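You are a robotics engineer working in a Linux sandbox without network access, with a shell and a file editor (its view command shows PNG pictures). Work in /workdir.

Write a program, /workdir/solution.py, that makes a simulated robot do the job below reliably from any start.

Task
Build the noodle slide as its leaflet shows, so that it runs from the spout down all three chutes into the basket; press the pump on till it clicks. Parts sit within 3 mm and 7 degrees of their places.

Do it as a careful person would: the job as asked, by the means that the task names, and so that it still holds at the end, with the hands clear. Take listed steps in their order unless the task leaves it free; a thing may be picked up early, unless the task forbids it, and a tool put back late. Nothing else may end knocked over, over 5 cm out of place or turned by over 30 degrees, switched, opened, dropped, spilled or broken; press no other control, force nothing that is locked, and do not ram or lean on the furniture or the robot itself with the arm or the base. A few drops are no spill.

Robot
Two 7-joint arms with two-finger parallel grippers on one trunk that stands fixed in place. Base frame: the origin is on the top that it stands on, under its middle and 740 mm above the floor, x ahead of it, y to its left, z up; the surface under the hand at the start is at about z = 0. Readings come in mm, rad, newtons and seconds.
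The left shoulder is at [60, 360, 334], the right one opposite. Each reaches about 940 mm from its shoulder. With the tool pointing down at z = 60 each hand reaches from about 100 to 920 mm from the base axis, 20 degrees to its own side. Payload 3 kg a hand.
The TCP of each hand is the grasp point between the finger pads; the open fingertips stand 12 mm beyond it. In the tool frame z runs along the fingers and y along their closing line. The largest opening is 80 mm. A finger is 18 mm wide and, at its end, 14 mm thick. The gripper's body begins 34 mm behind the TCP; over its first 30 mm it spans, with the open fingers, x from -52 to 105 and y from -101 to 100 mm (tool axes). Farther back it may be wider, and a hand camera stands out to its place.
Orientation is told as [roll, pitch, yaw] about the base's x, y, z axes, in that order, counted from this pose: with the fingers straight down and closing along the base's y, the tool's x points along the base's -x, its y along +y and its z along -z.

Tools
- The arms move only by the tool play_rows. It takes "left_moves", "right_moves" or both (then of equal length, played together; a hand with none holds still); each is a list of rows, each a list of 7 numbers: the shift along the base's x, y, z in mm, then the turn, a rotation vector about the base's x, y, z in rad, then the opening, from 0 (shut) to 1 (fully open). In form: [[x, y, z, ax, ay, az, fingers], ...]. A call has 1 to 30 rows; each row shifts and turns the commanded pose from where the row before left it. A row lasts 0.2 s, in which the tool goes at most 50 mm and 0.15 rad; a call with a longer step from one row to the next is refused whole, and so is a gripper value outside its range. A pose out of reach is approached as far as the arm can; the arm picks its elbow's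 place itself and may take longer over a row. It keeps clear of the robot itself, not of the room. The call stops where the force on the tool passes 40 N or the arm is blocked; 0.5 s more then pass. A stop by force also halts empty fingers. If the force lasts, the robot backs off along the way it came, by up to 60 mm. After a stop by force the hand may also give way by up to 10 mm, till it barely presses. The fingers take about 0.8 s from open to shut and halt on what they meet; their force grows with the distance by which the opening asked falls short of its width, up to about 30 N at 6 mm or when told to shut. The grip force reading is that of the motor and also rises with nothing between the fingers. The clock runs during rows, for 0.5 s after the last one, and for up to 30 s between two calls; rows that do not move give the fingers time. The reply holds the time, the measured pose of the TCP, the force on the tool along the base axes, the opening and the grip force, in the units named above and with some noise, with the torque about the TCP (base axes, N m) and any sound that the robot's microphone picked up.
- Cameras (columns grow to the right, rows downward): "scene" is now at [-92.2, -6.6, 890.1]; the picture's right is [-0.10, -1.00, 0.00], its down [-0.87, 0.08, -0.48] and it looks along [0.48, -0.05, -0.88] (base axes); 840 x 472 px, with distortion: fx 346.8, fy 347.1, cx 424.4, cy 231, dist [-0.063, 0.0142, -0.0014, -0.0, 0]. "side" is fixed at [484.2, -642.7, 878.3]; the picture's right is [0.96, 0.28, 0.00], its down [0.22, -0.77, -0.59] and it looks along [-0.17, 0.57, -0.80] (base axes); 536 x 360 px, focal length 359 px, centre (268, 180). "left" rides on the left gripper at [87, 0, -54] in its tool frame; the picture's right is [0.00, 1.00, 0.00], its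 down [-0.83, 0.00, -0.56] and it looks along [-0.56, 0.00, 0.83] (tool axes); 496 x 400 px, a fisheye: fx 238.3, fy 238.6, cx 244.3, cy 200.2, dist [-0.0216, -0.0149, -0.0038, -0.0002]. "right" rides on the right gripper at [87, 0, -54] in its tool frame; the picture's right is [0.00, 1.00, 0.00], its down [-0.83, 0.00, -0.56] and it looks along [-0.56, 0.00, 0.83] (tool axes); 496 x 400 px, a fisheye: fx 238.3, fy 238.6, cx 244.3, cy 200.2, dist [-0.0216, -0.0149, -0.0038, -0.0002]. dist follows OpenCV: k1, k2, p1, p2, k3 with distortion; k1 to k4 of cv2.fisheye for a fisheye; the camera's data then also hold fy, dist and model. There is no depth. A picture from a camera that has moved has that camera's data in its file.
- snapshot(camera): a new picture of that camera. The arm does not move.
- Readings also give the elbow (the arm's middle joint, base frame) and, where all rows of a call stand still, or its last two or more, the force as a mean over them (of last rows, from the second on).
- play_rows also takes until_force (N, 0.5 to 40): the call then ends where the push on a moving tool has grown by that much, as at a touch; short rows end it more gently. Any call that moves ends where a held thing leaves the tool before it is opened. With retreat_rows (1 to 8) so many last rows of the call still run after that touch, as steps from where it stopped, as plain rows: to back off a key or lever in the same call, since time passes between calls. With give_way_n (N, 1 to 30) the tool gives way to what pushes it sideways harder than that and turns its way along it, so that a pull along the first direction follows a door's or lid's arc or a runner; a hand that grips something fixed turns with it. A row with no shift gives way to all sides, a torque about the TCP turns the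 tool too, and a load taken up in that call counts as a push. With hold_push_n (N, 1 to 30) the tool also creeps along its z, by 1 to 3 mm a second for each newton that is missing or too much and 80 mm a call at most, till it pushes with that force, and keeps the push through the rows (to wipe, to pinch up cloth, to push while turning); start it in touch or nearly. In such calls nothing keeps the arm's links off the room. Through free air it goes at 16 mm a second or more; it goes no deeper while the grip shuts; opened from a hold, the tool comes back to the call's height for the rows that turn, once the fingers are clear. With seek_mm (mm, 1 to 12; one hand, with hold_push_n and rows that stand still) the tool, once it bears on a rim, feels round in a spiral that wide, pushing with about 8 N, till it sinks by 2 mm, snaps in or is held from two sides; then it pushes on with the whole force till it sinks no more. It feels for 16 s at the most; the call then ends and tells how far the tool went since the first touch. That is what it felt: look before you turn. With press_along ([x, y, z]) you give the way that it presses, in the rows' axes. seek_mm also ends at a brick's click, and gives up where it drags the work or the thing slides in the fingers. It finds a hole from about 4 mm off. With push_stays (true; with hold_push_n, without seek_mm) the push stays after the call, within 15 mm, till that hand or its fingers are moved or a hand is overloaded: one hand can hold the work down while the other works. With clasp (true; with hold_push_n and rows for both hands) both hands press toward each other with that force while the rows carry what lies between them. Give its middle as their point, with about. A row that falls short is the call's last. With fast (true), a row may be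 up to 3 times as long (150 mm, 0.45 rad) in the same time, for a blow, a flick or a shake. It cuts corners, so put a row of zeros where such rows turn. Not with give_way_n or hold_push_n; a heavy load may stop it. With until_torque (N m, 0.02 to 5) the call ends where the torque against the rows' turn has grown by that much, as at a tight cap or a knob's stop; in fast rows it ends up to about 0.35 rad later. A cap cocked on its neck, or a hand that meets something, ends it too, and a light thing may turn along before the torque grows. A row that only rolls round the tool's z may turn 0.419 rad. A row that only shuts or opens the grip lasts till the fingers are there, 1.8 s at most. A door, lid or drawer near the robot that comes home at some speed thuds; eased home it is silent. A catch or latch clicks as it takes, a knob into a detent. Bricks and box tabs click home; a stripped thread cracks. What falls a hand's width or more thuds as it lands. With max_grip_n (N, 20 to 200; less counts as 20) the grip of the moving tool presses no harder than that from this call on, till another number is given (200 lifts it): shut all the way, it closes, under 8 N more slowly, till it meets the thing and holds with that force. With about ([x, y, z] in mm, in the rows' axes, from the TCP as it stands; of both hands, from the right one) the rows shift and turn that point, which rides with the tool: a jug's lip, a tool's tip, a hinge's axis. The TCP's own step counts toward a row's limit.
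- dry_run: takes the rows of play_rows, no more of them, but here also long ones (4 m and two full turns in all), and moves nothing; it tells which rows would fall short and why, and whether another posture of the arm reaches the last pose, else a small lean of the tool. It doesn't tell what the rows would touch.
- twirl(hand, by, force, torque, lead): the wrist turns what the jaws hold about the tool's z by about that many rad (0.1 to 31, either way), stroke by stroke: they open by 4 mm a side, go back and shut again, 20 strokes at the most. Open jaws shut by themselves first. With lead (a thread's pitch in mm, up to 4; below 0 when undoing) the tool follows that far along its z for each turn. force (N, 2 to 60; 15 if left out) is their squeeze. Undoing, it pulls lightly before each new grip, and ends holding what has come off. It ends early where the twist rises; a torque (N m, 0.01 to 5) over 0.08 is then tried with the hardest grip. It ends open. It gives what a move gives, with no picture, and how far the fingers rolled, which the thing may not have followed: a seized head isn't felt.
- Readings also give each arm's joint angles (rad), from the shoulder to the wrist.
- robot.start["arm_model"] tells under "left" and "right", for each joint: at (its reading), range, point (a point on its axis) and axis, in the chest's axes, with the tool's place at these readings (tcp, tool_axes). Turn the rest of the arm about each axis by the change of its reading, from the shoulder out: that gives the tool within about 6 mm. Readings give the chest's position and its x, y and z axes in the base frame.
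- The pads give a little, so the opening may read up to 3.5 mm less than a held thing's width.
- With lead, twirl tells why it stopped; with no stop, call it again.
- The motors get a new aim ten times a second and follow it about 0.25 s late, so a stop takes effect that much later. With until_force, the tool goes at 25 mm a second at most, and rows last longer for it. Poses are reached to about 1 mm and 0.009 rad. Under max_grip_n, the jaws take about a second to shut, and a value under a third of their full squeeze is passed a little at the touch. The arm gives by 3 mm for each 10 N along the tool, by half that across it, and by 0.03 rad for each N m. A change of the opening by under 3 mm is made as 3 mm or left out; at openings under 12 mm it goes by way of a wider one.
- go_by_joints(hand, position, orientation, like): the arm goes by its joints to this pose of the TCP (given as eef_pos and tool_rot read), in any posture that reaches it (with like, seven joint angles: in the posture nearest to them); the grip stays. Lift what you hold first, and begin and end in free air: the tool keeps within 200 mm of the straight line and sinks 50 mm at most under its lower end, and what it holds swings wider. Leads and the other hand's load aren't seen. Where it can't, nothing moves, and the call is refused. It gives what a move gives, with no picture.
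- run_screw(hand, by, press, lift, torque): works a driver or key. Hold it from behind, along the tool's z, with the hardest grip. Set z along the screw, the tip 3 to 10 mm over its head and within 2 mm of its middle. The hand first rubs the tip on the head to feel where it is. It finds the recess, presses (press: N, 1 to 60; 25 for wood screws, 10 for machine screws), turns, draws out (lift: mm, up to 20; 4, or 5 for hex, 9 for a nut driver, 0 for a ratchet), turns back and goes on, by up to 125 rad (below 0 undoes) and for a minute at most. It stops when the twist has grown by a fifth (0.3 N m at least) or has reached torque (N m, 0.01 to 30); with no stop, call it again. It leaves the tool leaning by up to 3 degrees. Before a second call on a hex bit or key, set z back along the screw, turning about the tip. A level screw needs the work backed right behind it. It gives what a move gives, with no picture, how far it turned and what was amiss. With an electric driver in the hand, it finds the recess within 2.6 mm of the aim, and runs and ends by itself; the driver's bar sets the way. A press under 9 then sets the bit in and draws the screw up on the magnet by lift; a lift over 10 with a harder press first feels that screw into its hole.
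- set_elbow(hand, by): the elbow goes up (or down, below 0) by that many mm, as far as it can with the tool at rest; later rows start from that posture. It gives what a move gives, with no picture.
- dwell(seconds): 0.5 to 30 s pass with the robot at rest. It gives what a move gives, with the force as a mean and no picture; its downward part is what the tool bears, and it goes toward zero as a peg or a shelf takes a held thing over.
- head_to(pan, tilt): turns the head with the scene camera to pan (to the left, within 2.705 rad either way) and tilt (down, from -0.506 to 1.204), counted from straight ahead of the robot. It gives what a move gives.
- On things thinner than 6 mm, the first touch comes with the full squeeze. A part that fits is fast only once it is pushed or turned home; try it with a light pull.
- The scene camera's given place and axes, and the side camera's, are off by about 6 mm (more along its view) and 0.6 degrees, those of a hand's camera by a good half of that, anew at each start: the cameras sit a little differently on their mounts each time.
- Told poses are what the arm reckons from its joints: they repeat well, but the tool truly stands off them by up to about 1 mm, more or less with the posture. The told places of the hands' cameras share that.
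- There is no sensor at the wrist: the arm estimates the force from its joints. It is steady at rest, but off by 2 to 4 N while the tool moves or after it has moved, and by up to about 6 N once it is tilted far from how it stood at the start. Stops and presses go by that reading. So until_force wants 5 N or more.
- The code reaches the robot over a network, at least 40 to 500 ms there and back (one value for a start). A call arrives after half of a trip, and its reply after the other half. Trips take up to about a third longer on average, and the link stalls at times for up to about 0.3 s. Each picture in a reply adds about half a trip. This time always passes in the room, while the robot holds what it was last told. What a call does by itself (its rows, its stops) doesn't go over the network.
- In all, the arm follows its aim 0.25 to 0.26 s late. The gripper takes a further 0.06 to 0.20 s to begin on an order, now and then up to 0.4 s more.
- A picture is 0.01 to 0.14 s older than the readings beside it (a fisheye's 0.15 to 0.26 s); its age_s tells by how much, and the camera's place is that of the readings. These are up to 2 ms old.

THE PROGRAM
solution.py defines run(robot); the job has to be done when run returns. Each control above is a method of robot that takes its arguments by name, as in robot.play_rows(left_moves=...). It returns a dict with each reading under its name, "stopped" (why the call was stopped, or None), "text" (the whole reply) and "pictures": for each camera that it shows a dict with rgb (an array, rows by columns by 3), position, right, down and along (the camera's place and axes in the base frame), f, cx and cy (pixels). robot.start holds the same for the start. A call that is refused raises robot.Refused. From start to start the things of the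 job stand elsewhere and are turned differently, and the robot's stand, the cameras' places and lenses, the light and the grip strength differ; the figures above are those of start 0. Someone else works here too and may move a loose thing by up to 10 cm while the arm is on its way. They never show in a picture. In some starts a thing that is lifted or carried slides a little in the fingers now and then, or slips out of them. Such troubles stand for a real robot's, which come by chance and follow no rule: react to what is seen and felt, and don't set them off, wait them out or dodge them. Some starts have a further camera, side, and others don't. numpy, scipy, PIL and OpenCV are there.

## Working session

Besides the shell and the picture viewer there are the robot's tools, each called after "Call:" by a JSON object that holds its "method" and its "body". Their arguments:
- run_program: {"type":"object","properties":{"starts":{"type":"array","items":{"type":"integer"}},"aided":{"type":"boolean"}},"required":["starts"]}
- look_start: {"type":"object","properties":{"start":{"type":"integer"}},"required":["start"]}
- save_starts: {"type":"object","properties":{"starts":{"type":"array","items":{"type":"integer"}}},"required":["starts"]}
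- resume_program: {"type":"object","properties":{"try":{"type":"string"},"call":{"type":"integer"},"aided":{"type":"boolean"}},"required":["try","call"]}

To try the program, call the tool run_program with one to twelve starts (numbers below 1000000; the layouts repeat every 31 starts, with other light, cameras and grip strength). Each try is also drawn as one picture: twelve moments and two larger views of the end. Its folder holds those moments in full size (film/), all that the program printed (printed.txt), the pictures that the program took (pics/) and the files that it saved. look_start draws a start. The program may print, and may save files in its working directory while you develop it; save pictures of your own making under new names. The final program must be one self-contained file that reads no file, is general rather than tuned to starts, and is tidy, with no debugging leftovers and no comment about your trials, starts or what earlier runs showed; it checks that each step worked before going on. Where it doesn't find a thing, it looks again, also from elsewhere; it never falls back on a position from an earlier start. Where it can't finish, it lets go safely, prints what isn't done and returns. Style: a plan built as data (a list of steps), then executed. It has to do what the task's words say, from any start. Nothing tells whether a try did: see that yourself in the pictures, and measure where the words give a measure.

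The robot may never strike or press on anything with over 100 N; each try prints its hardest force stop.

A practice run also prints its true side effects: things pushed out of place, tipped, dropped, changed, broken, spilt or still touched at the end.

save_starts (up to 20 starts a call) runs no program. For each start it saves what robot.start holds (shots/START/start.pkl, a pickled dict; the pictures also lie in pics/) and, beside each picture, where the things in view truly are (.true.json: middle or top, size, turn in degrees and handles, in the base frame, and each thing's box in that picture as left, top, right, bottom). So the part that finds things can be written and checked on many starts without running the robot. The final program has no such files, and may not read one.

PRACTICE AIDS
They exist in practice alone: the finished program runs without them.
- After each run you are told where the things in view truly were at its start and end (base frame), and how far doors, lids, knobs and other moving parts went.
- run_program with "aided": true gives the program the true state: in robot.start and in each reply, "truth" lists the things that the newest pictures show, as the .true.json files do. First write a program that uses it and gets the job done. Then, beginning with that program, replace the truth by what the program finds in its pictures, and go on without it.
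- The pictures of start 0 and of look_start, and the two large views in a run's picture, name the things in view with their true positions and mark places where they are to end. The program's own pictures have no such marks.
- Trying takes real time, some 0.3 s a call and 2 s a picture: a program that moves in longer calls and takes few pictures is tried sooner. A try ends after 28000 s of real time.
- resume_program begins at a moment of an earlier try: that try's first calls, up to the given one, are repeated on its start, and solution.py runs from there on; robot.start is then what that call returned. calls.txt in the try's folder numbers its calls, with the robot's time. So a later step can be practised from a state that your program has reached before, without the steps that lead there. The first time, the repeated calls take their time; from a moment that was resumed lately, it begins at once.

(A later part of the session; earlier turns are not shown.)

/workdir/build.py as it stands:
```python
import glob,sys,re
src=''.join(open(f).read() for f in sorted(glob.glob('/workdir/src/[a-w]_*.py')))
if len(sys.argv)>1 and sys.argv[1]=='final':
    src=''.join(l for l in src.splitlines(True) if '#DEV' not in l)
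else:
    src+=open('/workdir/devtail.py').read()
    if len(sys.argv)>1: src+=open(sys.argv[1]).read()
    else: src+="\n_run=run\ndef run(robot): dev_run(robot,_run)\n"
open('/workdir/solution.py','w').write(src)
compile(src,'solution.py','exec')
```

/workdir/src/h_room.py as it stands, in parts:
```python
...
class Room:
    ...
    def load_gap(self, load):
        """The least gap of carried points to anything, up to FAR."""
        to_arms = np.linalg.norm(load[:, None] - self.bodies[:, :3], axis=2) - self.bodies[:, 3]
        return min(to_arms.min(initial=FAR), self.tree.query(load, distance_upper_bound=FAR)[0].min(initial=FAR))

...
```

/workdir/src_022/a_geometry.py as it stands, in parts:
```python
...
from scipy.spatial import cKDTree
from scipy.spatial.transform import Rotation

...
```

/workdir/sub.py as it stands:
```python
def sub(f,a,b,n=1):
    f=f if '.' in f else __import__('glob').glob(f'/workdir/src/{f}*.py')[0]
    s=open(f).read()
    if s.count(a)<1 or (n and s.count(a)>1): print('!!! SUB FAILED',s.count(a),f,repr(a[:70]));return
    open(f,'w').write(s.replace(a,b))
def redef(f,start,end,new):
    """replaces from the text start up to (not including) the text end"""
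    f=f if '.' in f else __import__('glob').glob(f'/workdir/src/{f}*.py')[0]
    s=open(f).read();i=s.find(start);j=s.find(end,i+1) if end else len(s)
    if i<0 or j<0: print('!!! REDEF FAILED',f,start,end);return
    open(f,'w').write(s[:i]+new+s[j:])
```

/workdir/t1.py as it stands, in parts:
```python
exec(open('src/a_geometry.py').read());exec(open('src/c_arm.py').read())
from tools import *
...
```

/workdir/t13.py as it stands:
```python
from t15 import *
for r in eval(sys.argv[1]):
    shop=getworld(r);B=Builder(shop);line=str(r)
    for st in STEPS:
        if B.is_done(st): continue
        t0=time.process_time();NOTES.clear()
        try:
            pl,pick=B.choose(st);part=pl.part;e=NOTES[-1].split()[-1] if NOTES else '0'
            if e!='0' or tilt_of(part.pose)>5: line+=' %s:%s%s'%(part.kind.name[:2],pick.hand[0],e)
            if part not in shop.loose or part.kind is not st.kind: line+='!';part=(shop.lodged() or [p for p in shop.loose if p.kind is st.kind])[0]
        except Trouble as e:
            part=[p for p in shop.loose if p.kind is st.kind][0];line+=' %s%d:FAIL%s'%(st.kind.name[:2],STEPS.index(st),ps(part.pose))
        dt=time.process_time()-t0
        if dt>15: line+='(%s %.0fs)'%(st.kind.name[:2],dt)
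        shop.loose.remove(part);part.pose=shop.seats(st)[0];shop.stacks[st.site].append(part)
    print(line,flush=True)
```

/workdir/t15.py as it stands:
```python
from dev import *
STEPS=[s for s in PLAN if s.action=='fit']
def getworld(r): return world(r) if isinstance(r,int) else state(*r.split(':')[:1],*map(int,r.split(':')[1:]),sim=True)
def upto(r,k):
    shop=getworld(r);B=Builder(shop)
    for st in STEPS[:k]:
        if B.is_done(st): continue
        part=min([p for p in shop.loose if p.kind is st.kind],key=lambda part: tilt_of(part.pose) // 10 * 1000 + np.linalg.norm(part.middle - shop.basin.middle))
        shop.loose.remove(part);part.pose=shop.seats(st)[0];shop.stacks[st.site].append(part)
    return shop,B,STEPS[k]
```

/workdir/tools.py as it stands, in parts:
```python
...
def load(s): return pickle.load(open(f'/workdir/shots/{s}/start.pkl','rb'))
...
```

```bash
cd /workdir && cat src/j_shop.py
```

```text
# ---------------------------------------------------------------------------
# What is known about the workplace, and how the hands get about in it
# ---------------------------------------------------------------------------

LEVELS = (0.0, BASIN_FLOOR, 8.0)    # what a part can stand on: the table, the basin, a board
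UNSEEN_TOP = 170.0      # no part stands higher on the table than this
PARTS_REACH = 640.0     # the parts lie up to this far to either side of the basin
BOARD = 400.0           # parts on one board lie within this of each other
BOARDS_END = 530.0      # farther ahead the table is bare, and free of the boards' pegs
SEARCHED = ((370, 0), (220, -280), (220, 280), (500, -280), (500, 280), (170, 0), (560, 0), (350, -480), (350, 480))

LENIENT = 2.0           # where a thing is known to be about there, its edges tell more than its colour

# How a part may have slipped in the fingers, as (mm down, mm along the tool's axes, degrees about them). They are tried
# in rounds, each with how likely it is and with the likeness at which no further round is needed.
SLIPS = ((1.0, 2 * CONVINCING, [(0, 0 * X, 0 * Y)]),
         (0.87, CERTAIN, [(sunk, 0 * X, pitch * Y) for sunk in (0, 6, 12, 18) for pitch in (0, 12, -12, 28, -28)][1:]
          + [(0, 0 * X, swing) for swing in (4 * X, -4 * X, 5 * Z, -5 * Z)]),
         (0.75, CONVINCING, [(0, x * X + z * Z, pitch * Y) for x in (0, -8, 8) for z in (0, 8, 16, -8)
                             for pitch in (0, 20, -20, 42, -42, 65, -65)]))


@dataclass
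class Hold:
    hand: str
    part: Thing
    grasp: Grasp
    source: np.ndarray      # where the part was taken from
    doubtful: bool          # the holding hand's camera does not tell enough of how it sits
    in_the_way: bool        # it was taken only to be put aside
    troubles: int = 0


def viewpoint(target, distance, yaw, elevation):
    """The tool pose from which the hand's camera looks at a point."""
    tool = turn(Z, yaw) @ turn(Y, elevation - 56) @ FINGERS_DOWN
    camera = tool @ CAMERA_ON_TOOL
    return shift(np.asarray(target) - camera[:3, 2] * distance - place_of(camera)) @ tool


def is_at(part, seat):
    """Whether a part is in this seat, leaving aside how a round one is turned."""
    distance, angle = gap_between(seat, part.pose)
    return distance < 2.5 and tilt_of(part.pose) < 4 and (part.kind.round_body or angle < 6)


class Shop:
    def __init__(self, rig):
        self.rig = rig
        self.basin = None
        self.loose = []
        self.stacks = {site: [] for site in (*POSTS, "ring")}
        self.floor = UNSEEN_TOP
        self.hold = None
        self.failed = []        # poses at which a grasp or a hand-over went wrong, and how near (mm, degrees) is as bad
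        self.surprises = []     # pictures that did not show what was expected
        self.strays = []        # loose parts that are only about where they are booked
        self.leads = []         # missing things as they were last seen, or faintly seen

    @property
    def middle(self):
        return self.basin.middle[1] if self.basin else 0.0

    @property
    def built(self):
        return [part for stack in self.stacks.values() for part in stack]

    @property
    def top(self):
        return max(thing.skin[:, 2].max() for thing in (self.basin, *self.built))

    @property
    def free_hands(self):
        return [hand for hand in SIDE if not (self.hold and self.hold.hand == hand)]

    def things(self, *without):
        return [thing for thing in (self.basin, *self.built, *self.loose, self.hold and self.hold.part)
                if thing is not None and thing not in without]

    def missing(self, kind):
        return kind.count - sum(thing.kind is kind for thing in self.things())

    def lodged(self):
        """The loose parts that lie in or on the slide."""
        return [part for part in self.loose if (np.abs(apply(inv(self.basin.pose), part.middle)[:2]) < BASIN_RIM).all()]

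    def neighbours(self, part):
        """What can be taken away around a part, nearest first."""
        tops = [stack[-1] for stack in self.stacks.values() if stack and not stack[-1].clicked]
        outline = cKDTree(part.skin[:, :2])
        gaps = {other: outline.query(other.skin[:, :2])[0].min() for other in self.loose + tops
                if other is not part and other.kind in PARTS}
        return sorted((other for other in gaps if gaps[other] < 100), key=gaps.get)

    def remove(self, part):
        for parts in (self.loose, *self.stacks.values()):
            if part in parts:
                parts.remove(part)

    def stance(self, hand):
        stance = Stance(hand, self.rig.tool(hand), self.rig.posture(hand), self.rig.width(hand))
        if hand not in self.free_hands:
            stance.load = load_of(self.hold.part.kind, self.hold.grasp)
        return stance

    def resting(self, hand):
        tool = shift(380, SIDE[hand] * max(450, SIDE[hand] * self.middle + 420), 450) @ FINGERS_DOWN
        return Stance(hand, tool, self.rig.arms[hand].postures(tool, (0.0,))[0][0, 0])

    def room(self, hand, without=None, other=None):
        bounds = np.array([[-300, min(-620, self.middle - 620)], [780, self.middle + 640]])
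        things = self.things(without, self.hold and self.hold.part)
        return Room(self.rig, hand, things, other or self.stance(OTHER[hand]), bounds, self.floor)

    def seats(self, step):
        """The poses in which the step's part is in its place."""
        if step.site == "ring":
            return [self.basin.pose @ shift(*RING, BASIN_FLOOR) @ turn(Z, yaw) for yaw in range(0, 360, 30)]
        top = self.basin.pose @ shift(*POSTS[step.site][1:], POST_TOP)
        for below in self.stacks[step.site][:step.level]:
            top = below.pose @ shift(0, 0, below.kind.top)
        return [top @ turn(Z, heading) for heading in step.headings]

    def spots(self, part, source):
        """Poses at the roomiest places in which a part can be put aside, upright or as it lay at its source."""
        others = cKDTree(np.concatenate([thing.skin[:, :2] for thing in self.things(part)]))
        places = np.array([(x, self.middle + side * y, LEVELS[-1])
                           for x in (280, 340, 400, 460, 570, 610) for y in (240, 300, 360, 420) for side in SIDE.values()])
        room = np.minimum(others.query(places[:, :2])[0], 90) - np.linalg.norm(places[:, :2] - [380, 0], axis=1) / 8
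        chosen, poses = [], []
        for place in places[np.argsort(-room - 40 * (places[:, 0] > BOARDS_END))]:
            if len(chosen) < 4 and all(np.linalg.norm(place - other) > 100 for other in chosen):
                chosen.append(place)
        for place, yaw, attitude in itertools.product(chosen, range(0, 360, 45), (np.eye(4), source)):
            pose = turn(Z, yaw) @ shift(-apply(attitude, part.kind.mesh.middle)) @ attitude
            poses.append(shift(place - Z * apply(pose, part.kind.mesh.corners)[:, 2].min()) @ pose)
        return [pose for pose in poses if others.query(apply(pose, part.kind.mesh.skin)[:, :2])[0].min() > 15]

    # Moving

    def go(self, hand, poses):
        stopped = self.rig.play(hand, [*poses, poses[-1]])["stopped"]
        distance, angle = gap_between(self.rig.tool(hand), poses[-1])
        if stopped or distance > 5 or angle > 3:
            raise Trouble(f"the {hand} hand ended {distance:.0f} mm and {angle:.0f} degrees short ({stopped})")

    def climb(self, hand):
        """Takes a hand up above everything. Where no clear way is known, it feels its way up."""
        rig = self.rig
        for _ in range(3):
            if rig.tool(hand)[2, 3] < HIGH - 10 and (way := self.room(hand).escape(self.stance(hand))):
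                rig.play(hand, way[0])
            if rig.tool(hand)[2, 3] < HIGH - 70:
                note("   blind climb", hand, rig.tool(hand), rig.posture(hand))  #DEV
                rig.slide(hand, raised(rig.tool(hand), HIGH - rig.tool(hand)[2, 3]), 5, until_force=15)
            if rig.tool(hand)[2, 3] > HIGH / 2:
                return
            self.sidestep(hand)
        raise Trouble(f"the {hand} hand can't get up")

    def sidestep(self, hand):
        """Moves a hand a little away from the nearest shoulder, where the robot may hold it back."""
        room, stance = self.room(hand), self.stance(hand)
        away = min((place_of(stance.tool) - arm.shoulder for arm in self.rig.arms.values()), key=np.linalg.norm)
        for swing in (0, 40, -40, 75, -75):
            goal = shift(apply(turn(Z, swing), 40 * unit(away * (X + Y)))) @ stance.tool
            if room.is_clear(stance, evenly([stance.tool, goal], 10), TIGHT):
                self.rig.slide(hand, goal, 5, until_force=10)
                return

    def rest(self, hand):
        """Takes a hand up and to its resting place, if need be in stages."""
        rig, arm, resting = self.rig, self.rig.arms[hand], self.resting(hand)
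        if np.abs(rig.posture(hand) - resting.q).max() < 0.3 and max(gap_between(rig.tool(hand), resting.tool)) < 8:
            return
        self.climb(hand)
        for share in (0.5, 0.25, 0.5, 0.1, 0.3, 0.5):
            if rig.jump(hand, resting.tool, resting.q):
                return
            q = rig.posture(hand) + share * (resting.q - rig.posture(hand))
            stage = raised(arm.tools(q)[0], max(0.0, HIGH + 50 - arm.tools(q)[0, 2, 3]))
            if not rig.jump(hand, stage, arm.solve(q, stage, 20)[0][0]):
                rig.slide(hand, shift(share * (place_of(resting.tool) - place_of(rig.tool(hand)))) @ rig.tool(hand))
        if gap_between(rig.tool(hand), resting.tool)[0] > 100:
            raise Trouble(f"the {hand} hand does not get to its resting place")

    def travel(self, hand, goal, q):
        """Brings a hand to a pose, if there is a clear way. An empty one takes up the posture q on the way."""
        room, stance = self.room(hand), self.stance(hand)
        way = room.path(stance, goal, q)
        if hand in self.free_hands and (way is None or np.abs(way[1].q - q).max() > 0.4):
            above = room.escape(Stance(hand, goal, q, stance.opening))
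            if above:
                self.climb(hand)
                jumped = self.rig.jump(hand, above[0][-1], above[1])
                way = ([*above[0][::-1], goal], None) if jumped else room.path(self.stance(hand), goal, q)
        if way:
            self.go(hand, way[0])
        return way is not None

    def withdraw(self, hand):
        """Takes a hand to its resting place, by a planned way if there is one."""
        resting = self.resting(hand)
        if not self.travel(hand, resting.tool, resting.q):
            self.rest(hand)

    # Looking over the table

    def look_from(self, hand, tools):
        """A picture from the first of the poses that the hand can get to, as a list; empty if there is none."""
        room, stance = self.room(hand), self.stance(hand)
        for tool in tools:
            postures = room.postures(tool, stance.opening, stance.q)
            if postures and room.is_clear(stance, [tool], ROOMY) and self.travel(hand, tool, postures[0][1]):
                return [self.rig.look(hand)]
        return []

    def look_at(self, hand, target, distance, yaw, elevation):
        swings = (0, 20, -20, 40, -40, 70, -70)
        return self.look_from(hand, [viewpoint(target, distance, yaw + swing, elevation) for swing in swings])

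    def look_over(self, hand):
        """Pictures of the basin and of the table on this hand's side of it."""
        side, centre = SIDE[hand], place_of(self.basin.pose)
        y = centre[1] + side * 310
        self.rest(OTHER[hand])
        sights = ((centre, 320, -75 * side, 60), (centre + 60 * X, 380, 0, 75), (centre, 320, 50 * side, 60),
                  ((350, y + 50 * side, 20), 340, 60 * side, 58), ((430, y, 20), 340, 0, 62),
                  ((300, y, 20), 380, 0, 90), ((330, y, 20), 340, -150 * side, 60))
        return [view for sight in sights for view in self.look_at(hand, *sight)]

    def look_around(self, target, distance, count=4):
        """Pictures of a place from several sides."""
        views = []
        for hand in sorted(self.free_hands, key=lambda hand: -SIDE[hand] * (target[1] - self.middle)):
            tools = [viewpoint(target, distance, -yaw * SIDE[hand], elevation) for elevation in (60, 85, 48)
                     for yaw in (-90, -60, -30, 0, 30, 60, 90, 120, 150, 180, -150, -120)]
            while len(views) < count and tools:
                self.rest(OTHER[hand])
                new = self.look_from(hand, tools := [tool for tool in tools if all(
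                    np.linalg.norm(place_of(tool @ CAMERA_ON_TOOL) - view.eye) > 0.55 * distance for view in views)])
                views, tools = views + new, tools if new else []
        return views

    def find_basin(self):
        for pan, aside in ((0.25, 0), (0.0, 150), (0.55, 150), (-0.4, 0)):
            for hand in SIDE:
                tool = shift(-aside, 0, aside / 2) @ self.resting(hand).tool
                self.climb(hand)
                self.rig.jump(hand, tool, self.rig.arms[hand].postures(tool, (0.0,))[0][0, 0])
            self.rig.call("head_to", pan=pan, tilt=1.1)
            for _, basin in find(BASIN, [self.rig.look("scene")], [], (200, -300), (520, 450), 1):
                return basin
        raise Trouble("the basin is not to be seen")

    def survey(self):
        """Finds the basin, the leaflet and the parts, and how the hands' cameras sit on their mounts."""
        self.basin, self.loose = None, []
        self.basin = self.find_basin()
        views = [view for hand in SIDE for view in self.look_over(hand)]
        self.basin = best_fit(BASIN, [self.basin.pose, self.basin.pose @ turn(Z, 180)], views, [], (14, 10, 7, 5))[1]
        self.calibrate(views, (12, 9, 7, 5, 4, 3, 2, 2))
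        self.find_missing(views, CERTAIN)
        self.calibrate(views, (3, 2, 2))
        self.search()

    def calibrate(self, views, reaches):
        fit([self.basin], views, self.things(self.basin), reaches, upright_tie(self.basin, 0.2, 0.1),
            [self.rig.mounts[hand] for hand in SIDE])
        note("basin", self.basin.pose, likeness(self.basin, views, []), *self.rig.mounts.values())  #DEV

    def find(self, kind, views, wanted, perched):
        """Looks all over the table and, for perched parts, on the slide: a list of (likeness, thing), best first."""
        x, reach = ((500, 750), 250) if kind is LEAFLET else ((60, 680), PARTS_REACH)
        feet = [Thing(FOOT, shift(*arm.shoulder[:2], 0)) for arm in self.rig.arms.values() if kind is RISER]
        known, centre = self.things() + feet, self.basin.middle[:2]
        found = find(kind, views, known, *np.column_stack([x, centre[1] + np.array([-reach, reach])]), wanted)
        if perched and kind in PARTS:
            found += find(kind, views, known, centre - 170, centre + 170, wanted, self.top)
        for lead in self.leads:
            if lead.kind is kind and kind in PARTS:
                found += seen_near(kind, [lead.pose], views, known, 5.0)
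        return sorted(found, key=lambda entry: -entry[0])

    def find_missing(self, views, least, perched=False):
        """Enters the missing things that enough of the views show with this likeness. Fainter ones are leads."""
        for kind in filter(self.missing, (LEAFLET, *PARTS)):
            for score, thing in self.find(kind, views, self.missing(kind), perched):
                if not self.missing(kind) or any(overlaps(thing, other) for other in self.loose):
                    continue
                count = len(witnesses(thing, self.things()))
                if count < 2 or score < (least if count > 2 else STRIKING):
                    note("faint", kind.name, thing.pose, score, count)  #DEV
                    self.leads.append(thing)
                else:
                    self.loose.append(thing)
                    if kind in PARTS:
                        self.refine(thing, thing.views)

    def seen_in_place(self, thing, views):
        """Whether the views show a thing where it is believed to be; None where too few of them look there."""
        others = self.things(thing)
        close = nearest_views([v for v in views if not hidden_by(others, v.eye, thing.middle[None])[0]], thing.middle, 4)
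        if len(close) < 2:
            return None
        seen = fit_near(thing.kind, thing.pose, close, others, (3, 2, 2), [0.4, 0.4, 0.4, 1, 1, 1])
        return likeness(seen, close, others) > CONVINCING

    def forget(self, part):
        self.remove(part)
        self.leads.append(part)

    def take_stock(self, views):
        """Drops from the books what the views show to be gone, and looks in them for all that is missing."""
        centre = self.basin.middle
        close = [view for view in nearest_views(views, centre, 5) if np.linalg.norm(view.eye - centre) < 520]
        if len(close) > 1 and not self.follow_basin(close):
            for _, found in find(BASIN, close, [], centre[:2] - 130, centre[:2] + 130, 1):
                self.move_basin(found.pose)
                self.follow_basin(close)
        seen = {part: self.seen_in_place(part, views) for part in self.loose if part.kind in PARTS}
        gone = [part for part in seen if seen[part] is False]
        note("gone", *(p.kind.name for p in gone), *(p.pose for p in gone)) if gone else None  #DEV
        for part in seen:       # a board takes along all that is on it
            if not seen[part] and any(np.linalg.norm(part.middle - other.middle) < BOARD for other in gone):
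                self.forget(part)
        self.find_missing(views, CONVINCING, perched=len(close) > 1)
        for stack in self.stacks.values():
            if stack and not self.missing(stack[-1].kind) and self.seen_in_place(stack[-1], views) is False:
                self.recheck_top(stack, views)

    def recheck_top(self, stack, views):
        """Books a stack's top part as loose if the views clearly show it out of its place."""
        top = stack.pop()
        note("doubted", top.kind.name, top.pose)  #DEV
        for score, part in self.find(top.kind, views, 1, perched=True)[:1]:
            if score > CERTAIN and not is_at(part, top.pose):
                note("come off", part.kind.name, part.pose)  #DEV
                self.loose.append(part)
                return
        stack.append(top)

    def look_into(self, place):
        """Pictures of a place on the table, or of the slide if that stands there."""
        if np.linalg.norm(place[:2] - self.basin.middle[:2]) < 150:
            return self.look_around(np.array([*place[:2], self.top / 2]), 260 + self.top / 3)
        return self.look_around(np.array([*place[:2], 20]), 320)

    def search(self):
        """Looks from more places for as long as something is missing, first where it was last seen."""
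        self.floor, visited = UNSEEN_TOP, []
        while True:
            places = [lead.middle[:2] for lead in self.leads if self.missing(lead.kind)]
            places += [np.array([x, self.middle + y]) for x, y in SEARCHED if any(map(self.missing, (LEAFLET, *PARTS)))]
            places = [place for place in places if all(np.linalg.norm(place - earlier) > 90 for earlier in visited)]
            if not places:
                break
            note("search", places[0], *(k.name for k in (LEAFLET, *PARTS) if self.missing(k)))  #DEV
            visited.append(places[0])
            self.take_stock(self.look_into(places[0]))
        self.floor, self.leads = FLOOR, []

    def look_again(self, place):
        """Finds out what has moved near a place."""
        for hand in SIDE:
            self.climb(hand)
        self.floor = UNSEEN_TOP
        views, self.surprises = self.surprises + self.look_into(place), []
        for part in self.strays:
            self.forget(part)
        self.strays = []
        self.take_stock(views)
        self.search()

    # Looking closely

    def refine(self, part, views):
        """Fits a loose part to all views of it, and stands it straight where they allow that."""
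        others = self.things(part)
        part.pose = best_rival(part, views, others, (3, 2))[1].pose
        least, middle = 0.85 * likeness(part, views, others), part.middle
        for level in LEVELS if tilt_of(part.pose) < 20 and part.pose[2, 3] < 16 else ():
            straight = Thing(part.kind, upright(*middle[:2], level, yaw_of(part.pose)) @ shift(*-part.kind.mesh.middle[:2], 0))
            fit([straight], views, others, (4, 3, 2, 2), upright_tie(straight, level, 0.15))
            if (score := likeness(straight, views, others)) > least:
                least, part.pose = score, straight.pose
        note(part.kind.name, part.pose, likeness(part, views, others), len(views))  #DEV

    def move_basin(self, pose):
        move = pose @ inv(self.basin.pose)
        for thing in (self.basin, *self.built):
            thing.pose = move @ thing.pose

    def slide(self):
        """The basin and all that is built on it, as one thing."""
        sheets = [(colour, apply(inv(self.basin.pose) @ thing.pose, grid))
                  for thing in (self.basin, *self.built) for colour, grid in thing.kind.mesh.sheets]
        return Thing(replace(BASIN, mesh=Mesh(*sheets, spacing=3.5)), self.basin.pose)

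    def follow_basin(self, views):
        """Follows the basin, and what is built on it, to where the views show it close by. Tells whether they do."""
        slide, others, tried = self.slide(), self.things(self.basin, *self.built), []
        for x, y in ((0, 0), (7, 0), (-7, 0), (0, 7), (0, -7)):
            guess = upright(*place_of(slide.pose)[:2] + [x, y], 0, yaw_of(slide.pose))
            seen = fit_near(slide.kind, guess, views, others, (5, 3, 2, 2), [20, 20, 0.7, 0.15, 0.15, 10])
            tried.append((edge_support(seen, views, others) * (0.87 if x or y else 1.0), seen.pose))
        score, pose = max(tried, key=lambda entry: entry[0])
        note("   basin seen", inv(self.basin.pose) @ pose, score)  #DEV
        if score > CONVINCING:
            self.move_basin(pose)
        return score > CONVINCING

    def sight_basin(self, view):
        if not self.follow_basin([view]):
            raise Trouble("the basin is not where it was")

    def sight_loose(self, part, view):
        """Checks that a loose part is still where it was, and adds the view to those of it."""
        others = self.things(part)
        seen = fit_near(part.kind, part.pose, [view], others, (6, 4, 3, 2), [1, 1, 1, 3, 3, 3])
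        score = likeness(seen, [view], others, LENIENT)
        aside = np.cross(seen.middle - part.middle, unit(part.middle - view.eye))
        note("   loose seen", inv(part.pose) @ seen.pose, score, np.linalg.norm(aside))  #DEV
        if score < CONVINCING or np.linalg.norm(aside) > 2.5:
            self.strays.append(part)
            self.surprises.append(view)
            raise Trouble(f"the {part.kind.name} is not where it was")
        part.views = [view, *part.views[:5]]
        self.refine(part, part.views)

    def is_held(self):
        return self.rig.asked[self.hold.hand] == 0 and self.rig.width(self.hold.hand) > max(1.0, self.hold.grasp.width / 3)

    def sight_held(self, *views):
        """Finds how the part now sits in the fingers. Tells whether it is seen there."""
        hold, tool = self.hold, self.rig.tool(self.hold.hand)
        part, others = hold.part, self.things(hold.part)
        part.pose = tool @ inv(hold.grasp.tool)
        pads, tried = tool @ shift(0, 0, PAD_MIDDLE), []
        for odds, enough, slips in SLIPS:
            for sunk, along, swing in slips:
                guess = raised(pads @ shift(along) @ spin(np.radians(swing)) @ inv(pads) @ part.pose, -sunk)
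                seen = fit_near(part.kind, guess, views, others, (8, 6, 4, 3), [1.5, 1, 1.5, 3, 3, 3], pads)
                if part.kind.keyed:
                    settle_peg(seen, views, others)
                seen = fit_near(part.kind, seen.pose, views, others, (2, 2), [1.5, 1, 1.5, 3, 3, 3], pads)
                tried.append((odds * likeness(seen, views, others, LENIENT), seen.pose))
            score, pose = max(tried, key=lambda entry: entry[0])
            if score > enough and (len(tried) > 1 or gap_between(pose, part.pose)[0] < 2):
                break
        note("   held seen", inv(tool) @ pose @ inv(part.pose) @ tool, score, len(tried))  #DEV
        if score > CONVINCING:
            part.pose, hold.grasp = pose, replace(hold.grasp, tool=inv(pose) @ tool)
        return score > CONVINCING

    def sight_placed(self, part, seat, view):
        """Finds a part that stands free over its seat, at any height on the peg. Tells whether it is seen there."""
        others = self.things(part)
        tried = [fit_near(part.kind, raised(seat, height), [view], others, (5, 4, 3, 2, 2), [0.5, 0.5, 3, 1, 1, 3])
                 for height in (0, 4, 8, 12)]
        scores = [likeness(seen, [view], others, LENIENT) for seen in tried]
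        score, part.pose = max(scores), tried[np.argmax(scores)].pose
        note("   placed", inv(seat) @ part.pose, score)  #DEV
        return score > CONVINCING
```

```bash
cd /workdir && cat src/k_work.py src/l_job.py
```

```text
# ---------------------------------------------------------------------------
# Taking, passing and fitting parts
# ---------------------------------------------------------------------------

TWISTS = (0, 0, 7, -7, 14, -14)             # degrees to try where a socket does not go onto its peg
EASINGS = ((1.5, 5), (3.0, 9))              # mm down and mm of play in the fingers to try there
NARROWLY, WIDELY = (4, 12), (35, 20)        # mm and degrees around a pose that went wrong
PUSHES = (12, 18, 25, 32, 39, 40)           # newtons to try till a part clicks


class Builder:
    def __init__(self, shop):
        self.shop, self.rig = shop, shop.rig
        self.inspected = False

    def travel(self, hand, goal, q):
        if not self.shop.travel(hand, goal, q):
            raise Trouble(f"the {hand} hand finds no clear way")

    def back_off(self, hand, grasp):
        """Opens the fingers and draws the hand back along them."""
        self.rig.fingers(hand, max(grasp.opening, self.rig.width(hand) + 4 * (self.rig.asked[hand] == 0)))
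        self.rig.slide(hand, backed(self.rig.tool(hand), STAND_OFF), 10)

    # Taking

    def planners(self, step):
        """Efforts and planners, from the plainest way to get on with the step to the last resort."""
        shop, seats, lodged = self.shop, self.shop.seats(step), self.shop.lodged()
        parts = sorted((part for part in lodged or shop.loose if part.kind is step.kind),
                       key=lambda part: (tilt_of(part.pose) // 10, np.linalg.norm(part.middle - shop.basin.middle)))
        yield from itertools.product(EFFORTS, [Planner(shop, part, part.pose, seats) for part in parts])
        yield from itertools.product(ASIDE, [Planner(shop, part, part.pose, shop.spots(part, part.pose), seats) for part in parts])
        stuck = lodged or parts
        for part in stuck + [other for part in stuck[:1] for other in shop.neighbours(part)]:
            yield from itertools.product(ANYHOW, [Planner(shop, part, part.pose, shop.spots(part, part.pose), clearing=True)])

    def choose(self, step):
        """The planner of the part that is to be taken next, and how to take it."""
        for effort, planner in self.planners(step):
            pick = planner.best_pick(effort)
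            if pick:
                note("effort", planner.kind.name, "c%d" % ANYHOW.index(effort) if planner.clearing else "a" if planner.goal else EFFORTS.index(effort)) if effort is not EFFORTS[0] else None  #DEV
                return planner, pick
        self.shop.strays += [part for part in self.shop.lodged() or self.shop.loose if part.kind is step.kind]
        raise Trouble(f"no {step.kind.name} is to be {'seen' if self.shop.missing(step.kind) else 'got at'}")

    def grip(self, hand, part, grasp):
        """Goes in from the stand-off and shuts the fingers on the part, less deep if one comes down on a board."""
        rig, tool = self.rig, part.pose @ grasp.tool
        rig.slide(hand, backed(tool, STAND_OFF - 10))
        way = [backed(tool, d) for d in (*range(55, 10, -5), *range(10, -1, -2), 0)]
        stopped, short = rig.play(hand, way, until_force=10)["stopped"], gap_between(rig.tool(hand), tool)[0]
        tips = apply(rig.tool(hand), box_corners(hand_boxes(grasp.opening)))[:, 2].min()
        on_board = stopped and short < 10 and tips < FLOOR + 3
        if on_board:
            rig.slide(hand, raised(rig.tool(hand), 1))
        if on_board or (not stopped and short < 4):
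            rig.fingers(hand, 0)
        note("   gripped", part.kind.name, rig.width(hand), grasp.width, inv(tool) @ rig.tool(hand), rig.force(hand), tips if stopped else "")  #DEV
        if rig.asked[hand] or abs(rig.width(hand) - grasp.width + 1) > 3.5 + grasp.rough * grasp.width / 5:
            self.shop.failed.append((tool, NARROWLY))
            self.back_off(hand, grasp)
            raise Trouble(f"the fingers did not get hold of the {part.kind.name}")
        return replace(grasp, tool=inv(part.pose) @ rig.tool(hand))

    def approach(self, part, pick):
        """Brings the hand to the stand-off, and has a close look. Tells whether the pick is still good."""
        shop, hand, before = self.shop, pick.hand, part.pose
        note("pick", hand, part.pose, part.pose @ pick.grasp.tool, pick.grasp.lean)  #DEV
        shop.rest(OTHER[hand])
        self.rig.fingers(hand, pick.grasp.opening)
        shop.failed.append((before @ pick.grasp.tool, WIDELY))
        self.travel(hand, backed(before @ pick.grasp.tool, STAND_OFF), pick.q)
        shop.failed.pop()
        if part in shop.loose:
            shop.sight_loose(part, self.rig.look(hand))
        else:
            shop.sight_basin(self.rig.look(hand))
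        planned, pick.grasp = before @ pick.grasp.tool, kept_still(part.kind, pick.grasp, before, part.pose)
        distance, angle = gap_between(planned, part.pose @ pick.grasp.tool)
        return distance < 5 and angle < 10 and (not part.kind.top or abs(wrap(yaw_of(inv(before) @ part.pose), 90)) < 6)

    def take(self, step):
        for _ in range(3):
            planner, pick = self.choose(step)
            part, hand = planner.part, pick.hand
            if self.approach(part, pick):
                grasp = self.grip(hand, part, pick.grasp)
                self.shop.remove(part)
                self.shop.hold = Hold(hand, part, grasp, part.pose, part.kind.hides_socket, planner.clearing)
                self.rig.slide(hand, raised(self.rig.tool(hand), LIFT), 5, until_force=15)
                return self.check_hold()
        raise Trouble(f"the {part.kind.name} is not seen clearly")

    def check_hold(self):
        hold = self.shop.hold
        if not self.shop.is_held():
            raise Trouble(f"the {hold.part.kind.name} has slipped out of the fingers")
        view = self.rig.look(hold.hand)
        if not self.shop.sight_held(view):
            raise Unsure(f"the {hold.part.kind.name} is not in the fingers as it should be")
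        return view

    # Carrying

    def hand_over(self, plan):
        shop, rig, hold = self.shop, self.rig, self.shop.hold
        giver, taker, part, given = hold.hand, plan.taker.hand, hold.part, hold.grasp
        note("hand over", plan.meeting @ hold.grasp.tool, plan.meeting @ plan.taker.grasp.tool)  #DEV
        self.travel(giver, plan.meeting @ given.tool, plan.giver_q)
        rig.fingers(taker, plan.taker.grasp.opening)
        waiting = backed(plan.meeting @ plan.taker.grasp.tool, STAND_OFF)
        postures = [plan.taker.q, *(q for _, q in shop.room(taker).postures(waiting, plan.taker.grasp.opening))]
        if not any(shop.travel(taker, waiting, q) for q in postures):
            shop.failed.append((plan.meeting, NARROWLY))
            raise Unsure(f"the {taker} hand finds no clear way to the {giver} one")
        before = rig.tool(giver) @ inv(given.tool)
        if not (shop.is_held() and shop.sight_held(rig.look(giver), rig.look(taker))):
            raise Unsure(f"the {part.kind.name} is not in the fingers as it should be")
        grasp = kept_still(part.kind, plan.taker.grasp, before, part.pose)
        if gap_between(part.pose @ grasp.tool, plan.meeting @ plan.taker.grasp.tool)[1] > 6 or np.linalg.norm(
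                part.middle - apply(before, part.kind.mesh.middle)) > 3:
            shop.withdraw(taker)
            return
        hold.grasp, hold.hand = self.grip(taker, part, grasp), taker
        hold.doubtful = part.kind.hides_socket
        self.back_off(giver, given)
        shop.withdraw(giver)
        self.check_hold()

    def examine(self):
        """Shows the held part's foot to the other hand's camera, to learn how it sits and how its socket is turned."""
        shop, hold = self.shop, self.shop.hold
        hand, viewer, side, part = hold.hand, OTHER[hold.hand], SIDE[hold.hand], hold.part
        for x, lean in ((430, 30), (360, 15), (480, 40)):
            room, stance = shop.room(hand), shop.stance(hand)
            shown = shift(x, np.clip(shop.middle, -100, 100) + 60 * side, 330) @ turn(X, -lean * side)
            tools = [shown @ turn(Z, yaw) @ hold.grasp.tool for yaw in range(0, 360, 45)]
            options = [(cost, tool, q) for tool in tools for cost, q in room.postures(tool, stance.opening, stance.q)[:1]]
            if any(shop.travel(hand, tool, q) for _, tool, q in sorted(options, key=lambda entry: entry[0])):
                views = shop.look_at(viewer, place_of(shown), 150, 65 * side, -25)
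                seen = views and shop.is_held() and shop.sight_held(self.rig.look(hand), *views)
                shop.withdraw(viewer)
                note("   socket", seen and settle_peg(Thing(part.kind, part.pose), views, []))  #DEV
                if not part.kind.hides_socket or (seen and settle_peg(Thing(part.kind, part.pose), views, []) > CONVINCING):
                    break
                self.check_hold()
        hold.doubtful = False

    def bring(self, seats, efforts=EFFORTS, goal=(), precise=False):
        """Gets the held part over one of the seats. Tells which, or None if it finds no way."""
        shop, hold = self.shop, self.shop.hold
        shop.rest(OTHER[hold.hand])
        for _ in range(6):
            planner = Planner(shop, hold.part, hold.part.pose, seats, goal, clearing=not precise)
            plan = planner.onward(shop.stance(hold.hand), hold.grasp, efforts)
            if plan is None:
                break
            if isinstance(plan, HandOver):
                self.hand_over(plan)
            elif precise and hold.doubtful:
                self.examine()
            else:
                note("deliver", hold.hand, plan.seat @ hold.grasp.tool)  #DEV
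                self.travel(hold.hand, raised(plan.seat @ hold.grasp.tool, HOVER), plan.q)
                return plan.seat
        return None

    # Setting down

    def nearest_seat(self, step, pose):
        return min(self.shop.seats(step), key=lambda seat: gap_between(seat, pose)[1])

    def lower(self, seat):
        """Lets the held part down till it bears. Tells how high over the seat that is."""
        hold, rig = self.shop.hold, self.rig
        hand, tool = hold.hand, seat @ hold.grasp.tool
        above = raised(tool, PEG_LENGTH + 3)
        if rig.slide(hand, above, 8, until_force=15):
            raise Trouble(f"the {hold.part.kind.name} did not get over its place")
        rig.settle(hand, above)
        rig.slide(hand, raised(rig.tool(hand), -PEG_LENGTH - 4), 1.5, until_force=7)
        note("   lowered", step_between(tool, rig.tool(hand)) * [1, 1, 1, 57, 57, 57], rig.force(hand))  #DEV
        return rig.tool(hand)[2, 3] - tool[2, 3]

    def slacken(self, seat):
        """Lets a part that sticks at its peg's tip find its way down between eased fingers. Tells whether it does."""
        shop, rig, hold = self.shop, self.rig, self.shop.hold
        hand, stuck = hold.hand, rig.tool(hold.hand)
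        for depth, play in EASINGS:
            rig.slide(hand, raised(stuck, -depth), 1.5)
            rig.fingers(hand, hold.grasp.width + play)
            rig.slide(hand, raised(stuck, -depth - 1.5), 1.5)
            seen = shop.sight_placed(hold.part, seat, rig.look(hand))
            if seen and hold.part.pose[2, 3] - seat[2, 3] < 6:
                return True
        rig.slide(hand, stuck, 3)
        rig.fingers(hand, 0)
        return False

    def slip_on(self, step, seat):
        """Sets the part on its peg."""
        shop, rig, hold = self.shop, self.rig, self.shop.hold
        hand, part = hold.hand, hold.part
        for twist in TWISTS if part.kind.keyed else TWISTS[:2]:
            shop.sight_basin(self.check_hold())
            seat = self.nearest_seat(step, seat)
            if gap_between(seat, part.pose)[1] > 30 or tilt_of(part.pose) > 8:
                raise Unsure(f"the {part.kind.name} has slid in the fingers")
            height = self.lower(seat @ turn(Z, twist))
            if height < 3 or (height < PEG_LENGTH + 0.2 and self.slacken(seat @ turn(Z, twist))):
                return seat
            rig.slide(hand, raised(rig.tool(hand), HOVER - PEG_LENGTH), 4)
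        raise Unsure(f"the {part.kind.name} does not go onto its peg")

    def leave(self, step, seat):
        """Lets go, and checks that the part is in its place."""
        shop, hold = self.shop, self.shop.hold
        part, shop.hold = hold.part, None
        self.back_off(hold.hand, hold.grasp)
        part.pose, part.views = seat, [self.rig.look(hold.hand)]
        shop.loose.append(part)
        shop.follow_basin(part.views)
        seat = self.nearest_seat(step, seat)
        if not shop.sight_placed(part, seat, *part.views) or part.pose[2, 3] - seat[2, 3] > 4:
            shop.strays.append(part)
            raise Trouble(f"the {part.kind.name} is not in its place")
        self.enter(step, part, seat)

    def enter(self, step, part, seat):
        """Books a loose part as built."""
        shop = self.shop
        shop.loose.remove(part)
        shop.stacks[step.site].append(part)
        square = yaw_of(shop.basin.pose)
        yaw = square + wrap(yaw_of(part.pose) - square, 90 if part.kind.top else 360)
        part.pose, part.views = upright(*place_of(part.pose)[:2], seat[2, 3], yaw), []

    def put_aside(self, goal=()):
        """Sets the held part down on a free spot, if possible one from where it can be got to the goal."""
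        shop, rig, hold = self.shop, self.rig, self.shop.hold
        spots = shop.spots(hold.part, hold.source)
        spot = self.bring(spots, ASIDE, goal) if goal else None
        for retreat in (None, shop.climb, shop.withdraw):
            if spot is None and retreat:
                retreat(hold.hand)
            if spot is None:
                spot = self.bring(spots, ASIDE)
        if spot is None:
            spot = self.bring([*spots, hold.source])
        note("aside", spot)  #DEV
        hand, tool = hold.hand, rig.tool(hold.hand)
        rig.slide(hand, raised(tool, 20 - tool[2, 3] if spot is None else -HOVER - 12), 3, until_force=7)
        shop.hold, hold.part.pose = None, rig.tool(hand) @ inv(hold.grasp.tool)
        note("   set down", hold.part.pose, rig.force(hand))  #DEV
        self.back_off(hand, hold.grasp)
        if shop.room(hand).is_clear(replace(shop.stance(hand), opening=MAX_OPENING), [rig.tool(hand)], TIGHT):
            rig.fingers(hand, MAX_OPENING)
        shop.leads.append(hold.part)
        shop.look_again(hold.part.middle)

    # The kinds of step

    def fit(self, step):
        shop, self.inspected = self.shop, False
        for part, seat in itertools.product(shop.loose, shop.seats(step)):
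            if part.kind is step.kind and is_at(part, seat):
                return self.enter(step, part, seat)
        if not shop.hold:
            self.take(step)
        if shop.hold.in_the_way or shop.hold.troubles > 3 or shop.hold.part.kind is not step.kind:
            return self.put_aside()
        seat = self.bring(shop.seats(step), precise=True)
        if seat is None:
            return self.put_aside(shop.seats(step))
        return self.leave(step, self.slip_on(step, seat))

    def press(self, step):
        """Presses on the part's peg with shut fingers, harder each time, till it clicks."""
        shop, rig = self.shop, self.rig
        part = shop.stacks[step.site][step.level]
        above = raised(part.pose, part.kind.top + PEG_LENGTH + 30)
        options = []
        for hand in SIDE:
            room, stance = shop.room(hand, other=shop.resting(OTHER[hand])), shop.stance(hand)
            for tool in (above @ turn(Z, yaw) @ FINGERS_DOWN for yaw in range(0, 360, 30)):
                if room.is_clear(stance, [tool], TIGHT):
                    options += [(cost, hand, tool, q) for cost, q in room.postures(tool, stance.opening, stance.q)[:1]]
        if not options:
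            raise Trouble(f"no hand gets to the {part.kind.name}")
        _, hand, above, q = min(options, key=lambda entry: entry[0])
        shop.rest(OTHER[hand])
        self.travel(hand, above, q)
        rig.fingers(hand, 0)
        rig.settle(hand, above)
        for push in PUSHES:
            if not part.clicked:
                heard = len(rig.sounds)
                rig.slide(hand, raised(above, -42), 3 if push == PUSHES[-1] else 1.5, until_force=push)
                note("   pressed", push, rig.tool(hand)[2, 3] - above[2, 3], rig.sounds[heard:])  #DEV
                part.clicked = clicks(rig.sounds[heard:])
        rig.slide(hand, raised(above, 30), 10)
        rig.fingers(hand, MAX_OPENING)
        if not part.clicked:
            raise Trouble(f"the {part.kind.name} has not clicked")

    def inspect(self, step):
        """Looks the whole slide over, so that what has come off it is fitted again."""
        self.shop.floor = FLOOR
        self.shop.take_stock(self.shop.look_into(self.shop.basin.middle))
        self.inspected = True

    def is_done(self, step):
        if step.action == "inspect":
            return self.inspected
        parts = self.shop.stacks[step.site][step.level:]
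        return bool(parts) and (step.action == "fit" or parts[0].clicked)

    def recover(self, trouble):
        """Gets the hands clear after some trouble, and finds out how things now stand."""
        shop, rig, hold = self.shop, self.rig, self.shop.hold
        place = place_of(rig.tool(hold.hand if hold else rig.last_moved))
        if hold and not shop.is_held():
            shop.hold = None
            rig.call("dwell", seconds=3)
        if gap_between(*map(rig.tool, SIDE))[0] < 250:
            shop.withdraw(shop.free_hands[0])
        if shop.hold:
            hold.troubles, hold.doubtful = hold.troubles + 1, True
            if isinstance(trouble, Unsure) and hold.troubles < 3:
                return
            shop.withdraw(hold.hand)
            place = shop.basin.middle
        shop.look_again(place)


def clicks(sounds):
    return any(word in sound for sound in sounds for word in ("snap", "click"))


# ---------------------------------------------------------------------------
# The job, in the leaflet's order
# ---------------------------------------------------------------------------

@dataclass(frozen=True)
class Step:
    action: str
    kind: Kind = BASIN
    site: str = "all"
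    level: int = 0                          # how many parts are under it
    headings: tuple = (0, 90, 180, 270)     # degrees from the basin's x axis that it may face

    def __str__(self):
        return f"{self.action} {self.kind.name} ({self.site})"


PLAN = [
    Step("fit", DISH, "red post"),
    Step("fit", BASKET, "ring"),
    Step("fit", PUMP, "black post"),
    Step("press", PUMP, "black post"),
    Step("fit", JOINT, "first green post"),
    Step("fit", CHUTE, "first green post", 1, (180,)),
    Step("fit", JOINT, "second green post"),
    Step("fit", JOINT, "second green post", 1),
    Step("fit", CHUTE, "second green post", 2, (-90,)),
    Step("fit", JOINT, "third green post"),
    Step("fit", JOINT, "third green post", 1),
    Step("fit", JOINT, "third green post", 2),
    Step("fit", CHUTE, "third green post", 3, (0,)),
    Step("fit", RISER, "black post", 1),
    Step("fit", SPOUT, "black post", 2, (0,)),
    Step("inspect"),
]
MOST_TRIES = 20         # at any one step, recoveries included


def carry_out(builder):
    """Does the first step that is not done, for as long as there is one. Returns the steps that are left."""
    tries, trouble = collections.Counter(), None
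    while (left := [step for step in PLAN if not builder.is_done(step)]) and tries[left[0]] < MOST_TRIES:
        tries[left[0]] += 1
        try:
            if trouble:
                builder.recover(trouble)
            else:
                dump(builder.shop)  #DEV
                note("STEP", left[0], left[0].level)  #DEV
                getattr(builder, left[0].action)(left[0])
            trouble = None
        except Trouble as new:
            print(f"{left[0]}: {new}")
            note("TROUBLE", new)  #DEV
            trouble = new
    return left


def clear_hands(builder):
    """Sets down what is still held, and takes both hands away."""
    shop = builder.shop
    for _ in range(3):
        try:
            if shop.hold and shop.is_held():
                builder.put_aside()
            for hand in SIDE:
                shop.rest(hand)
                builder.rig.fingers(hand, MAX_OPENING)
            return
        except Trouble as trouble:
            print(f"clear the hands: {trouble}")


def run(robot):
    builder, left = Builder(Shop(Rig(robot))), PLAN
    try:
        builder.shop.survey()
        left = carry_out(builder)
        clear_hands(builder)
    except Trouble as trouble:
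        print(f"survey: {trouble}")
    print("Not done: " + ", ".join(map(str, left)) if left else "The slide is built.")
```

```bash
cd /workdir && python - <<'E'
from sub import *
sub('h_room', "to_arms = np.linalg.norm(load[:, None] - self.bodies[:, :3], axis=2) - self.bodies[:, 3]", "to_arms = cdist(load, self.bodies[:, :3]) - self.bodies[:, 3]")
sub('a_geometry', "from scipy.spatial.transform import Rotation", "from scipy.spatial.distance import cdist\nfrom scipy.spatial.transform import Rotation")
E
python -c "
from scipy.spatial.distance import cdist
import numpy as np
print(cdist(np.zeros((0,3)),np.ones((4,3))).shape)"
python build.py; export OMP_NUM_THREADS=1 OPENBLAS_NUM_THREADS=1; time timeout 500 python t13.py "[21]" 2>&1 | tail -20
```

```text
(0, 4)
21 di:r1 pu:r1 jo:r3 jo:l3 ch:l1
real	0m47.298s
user	0m42.517s
sys	0m0.276s
```

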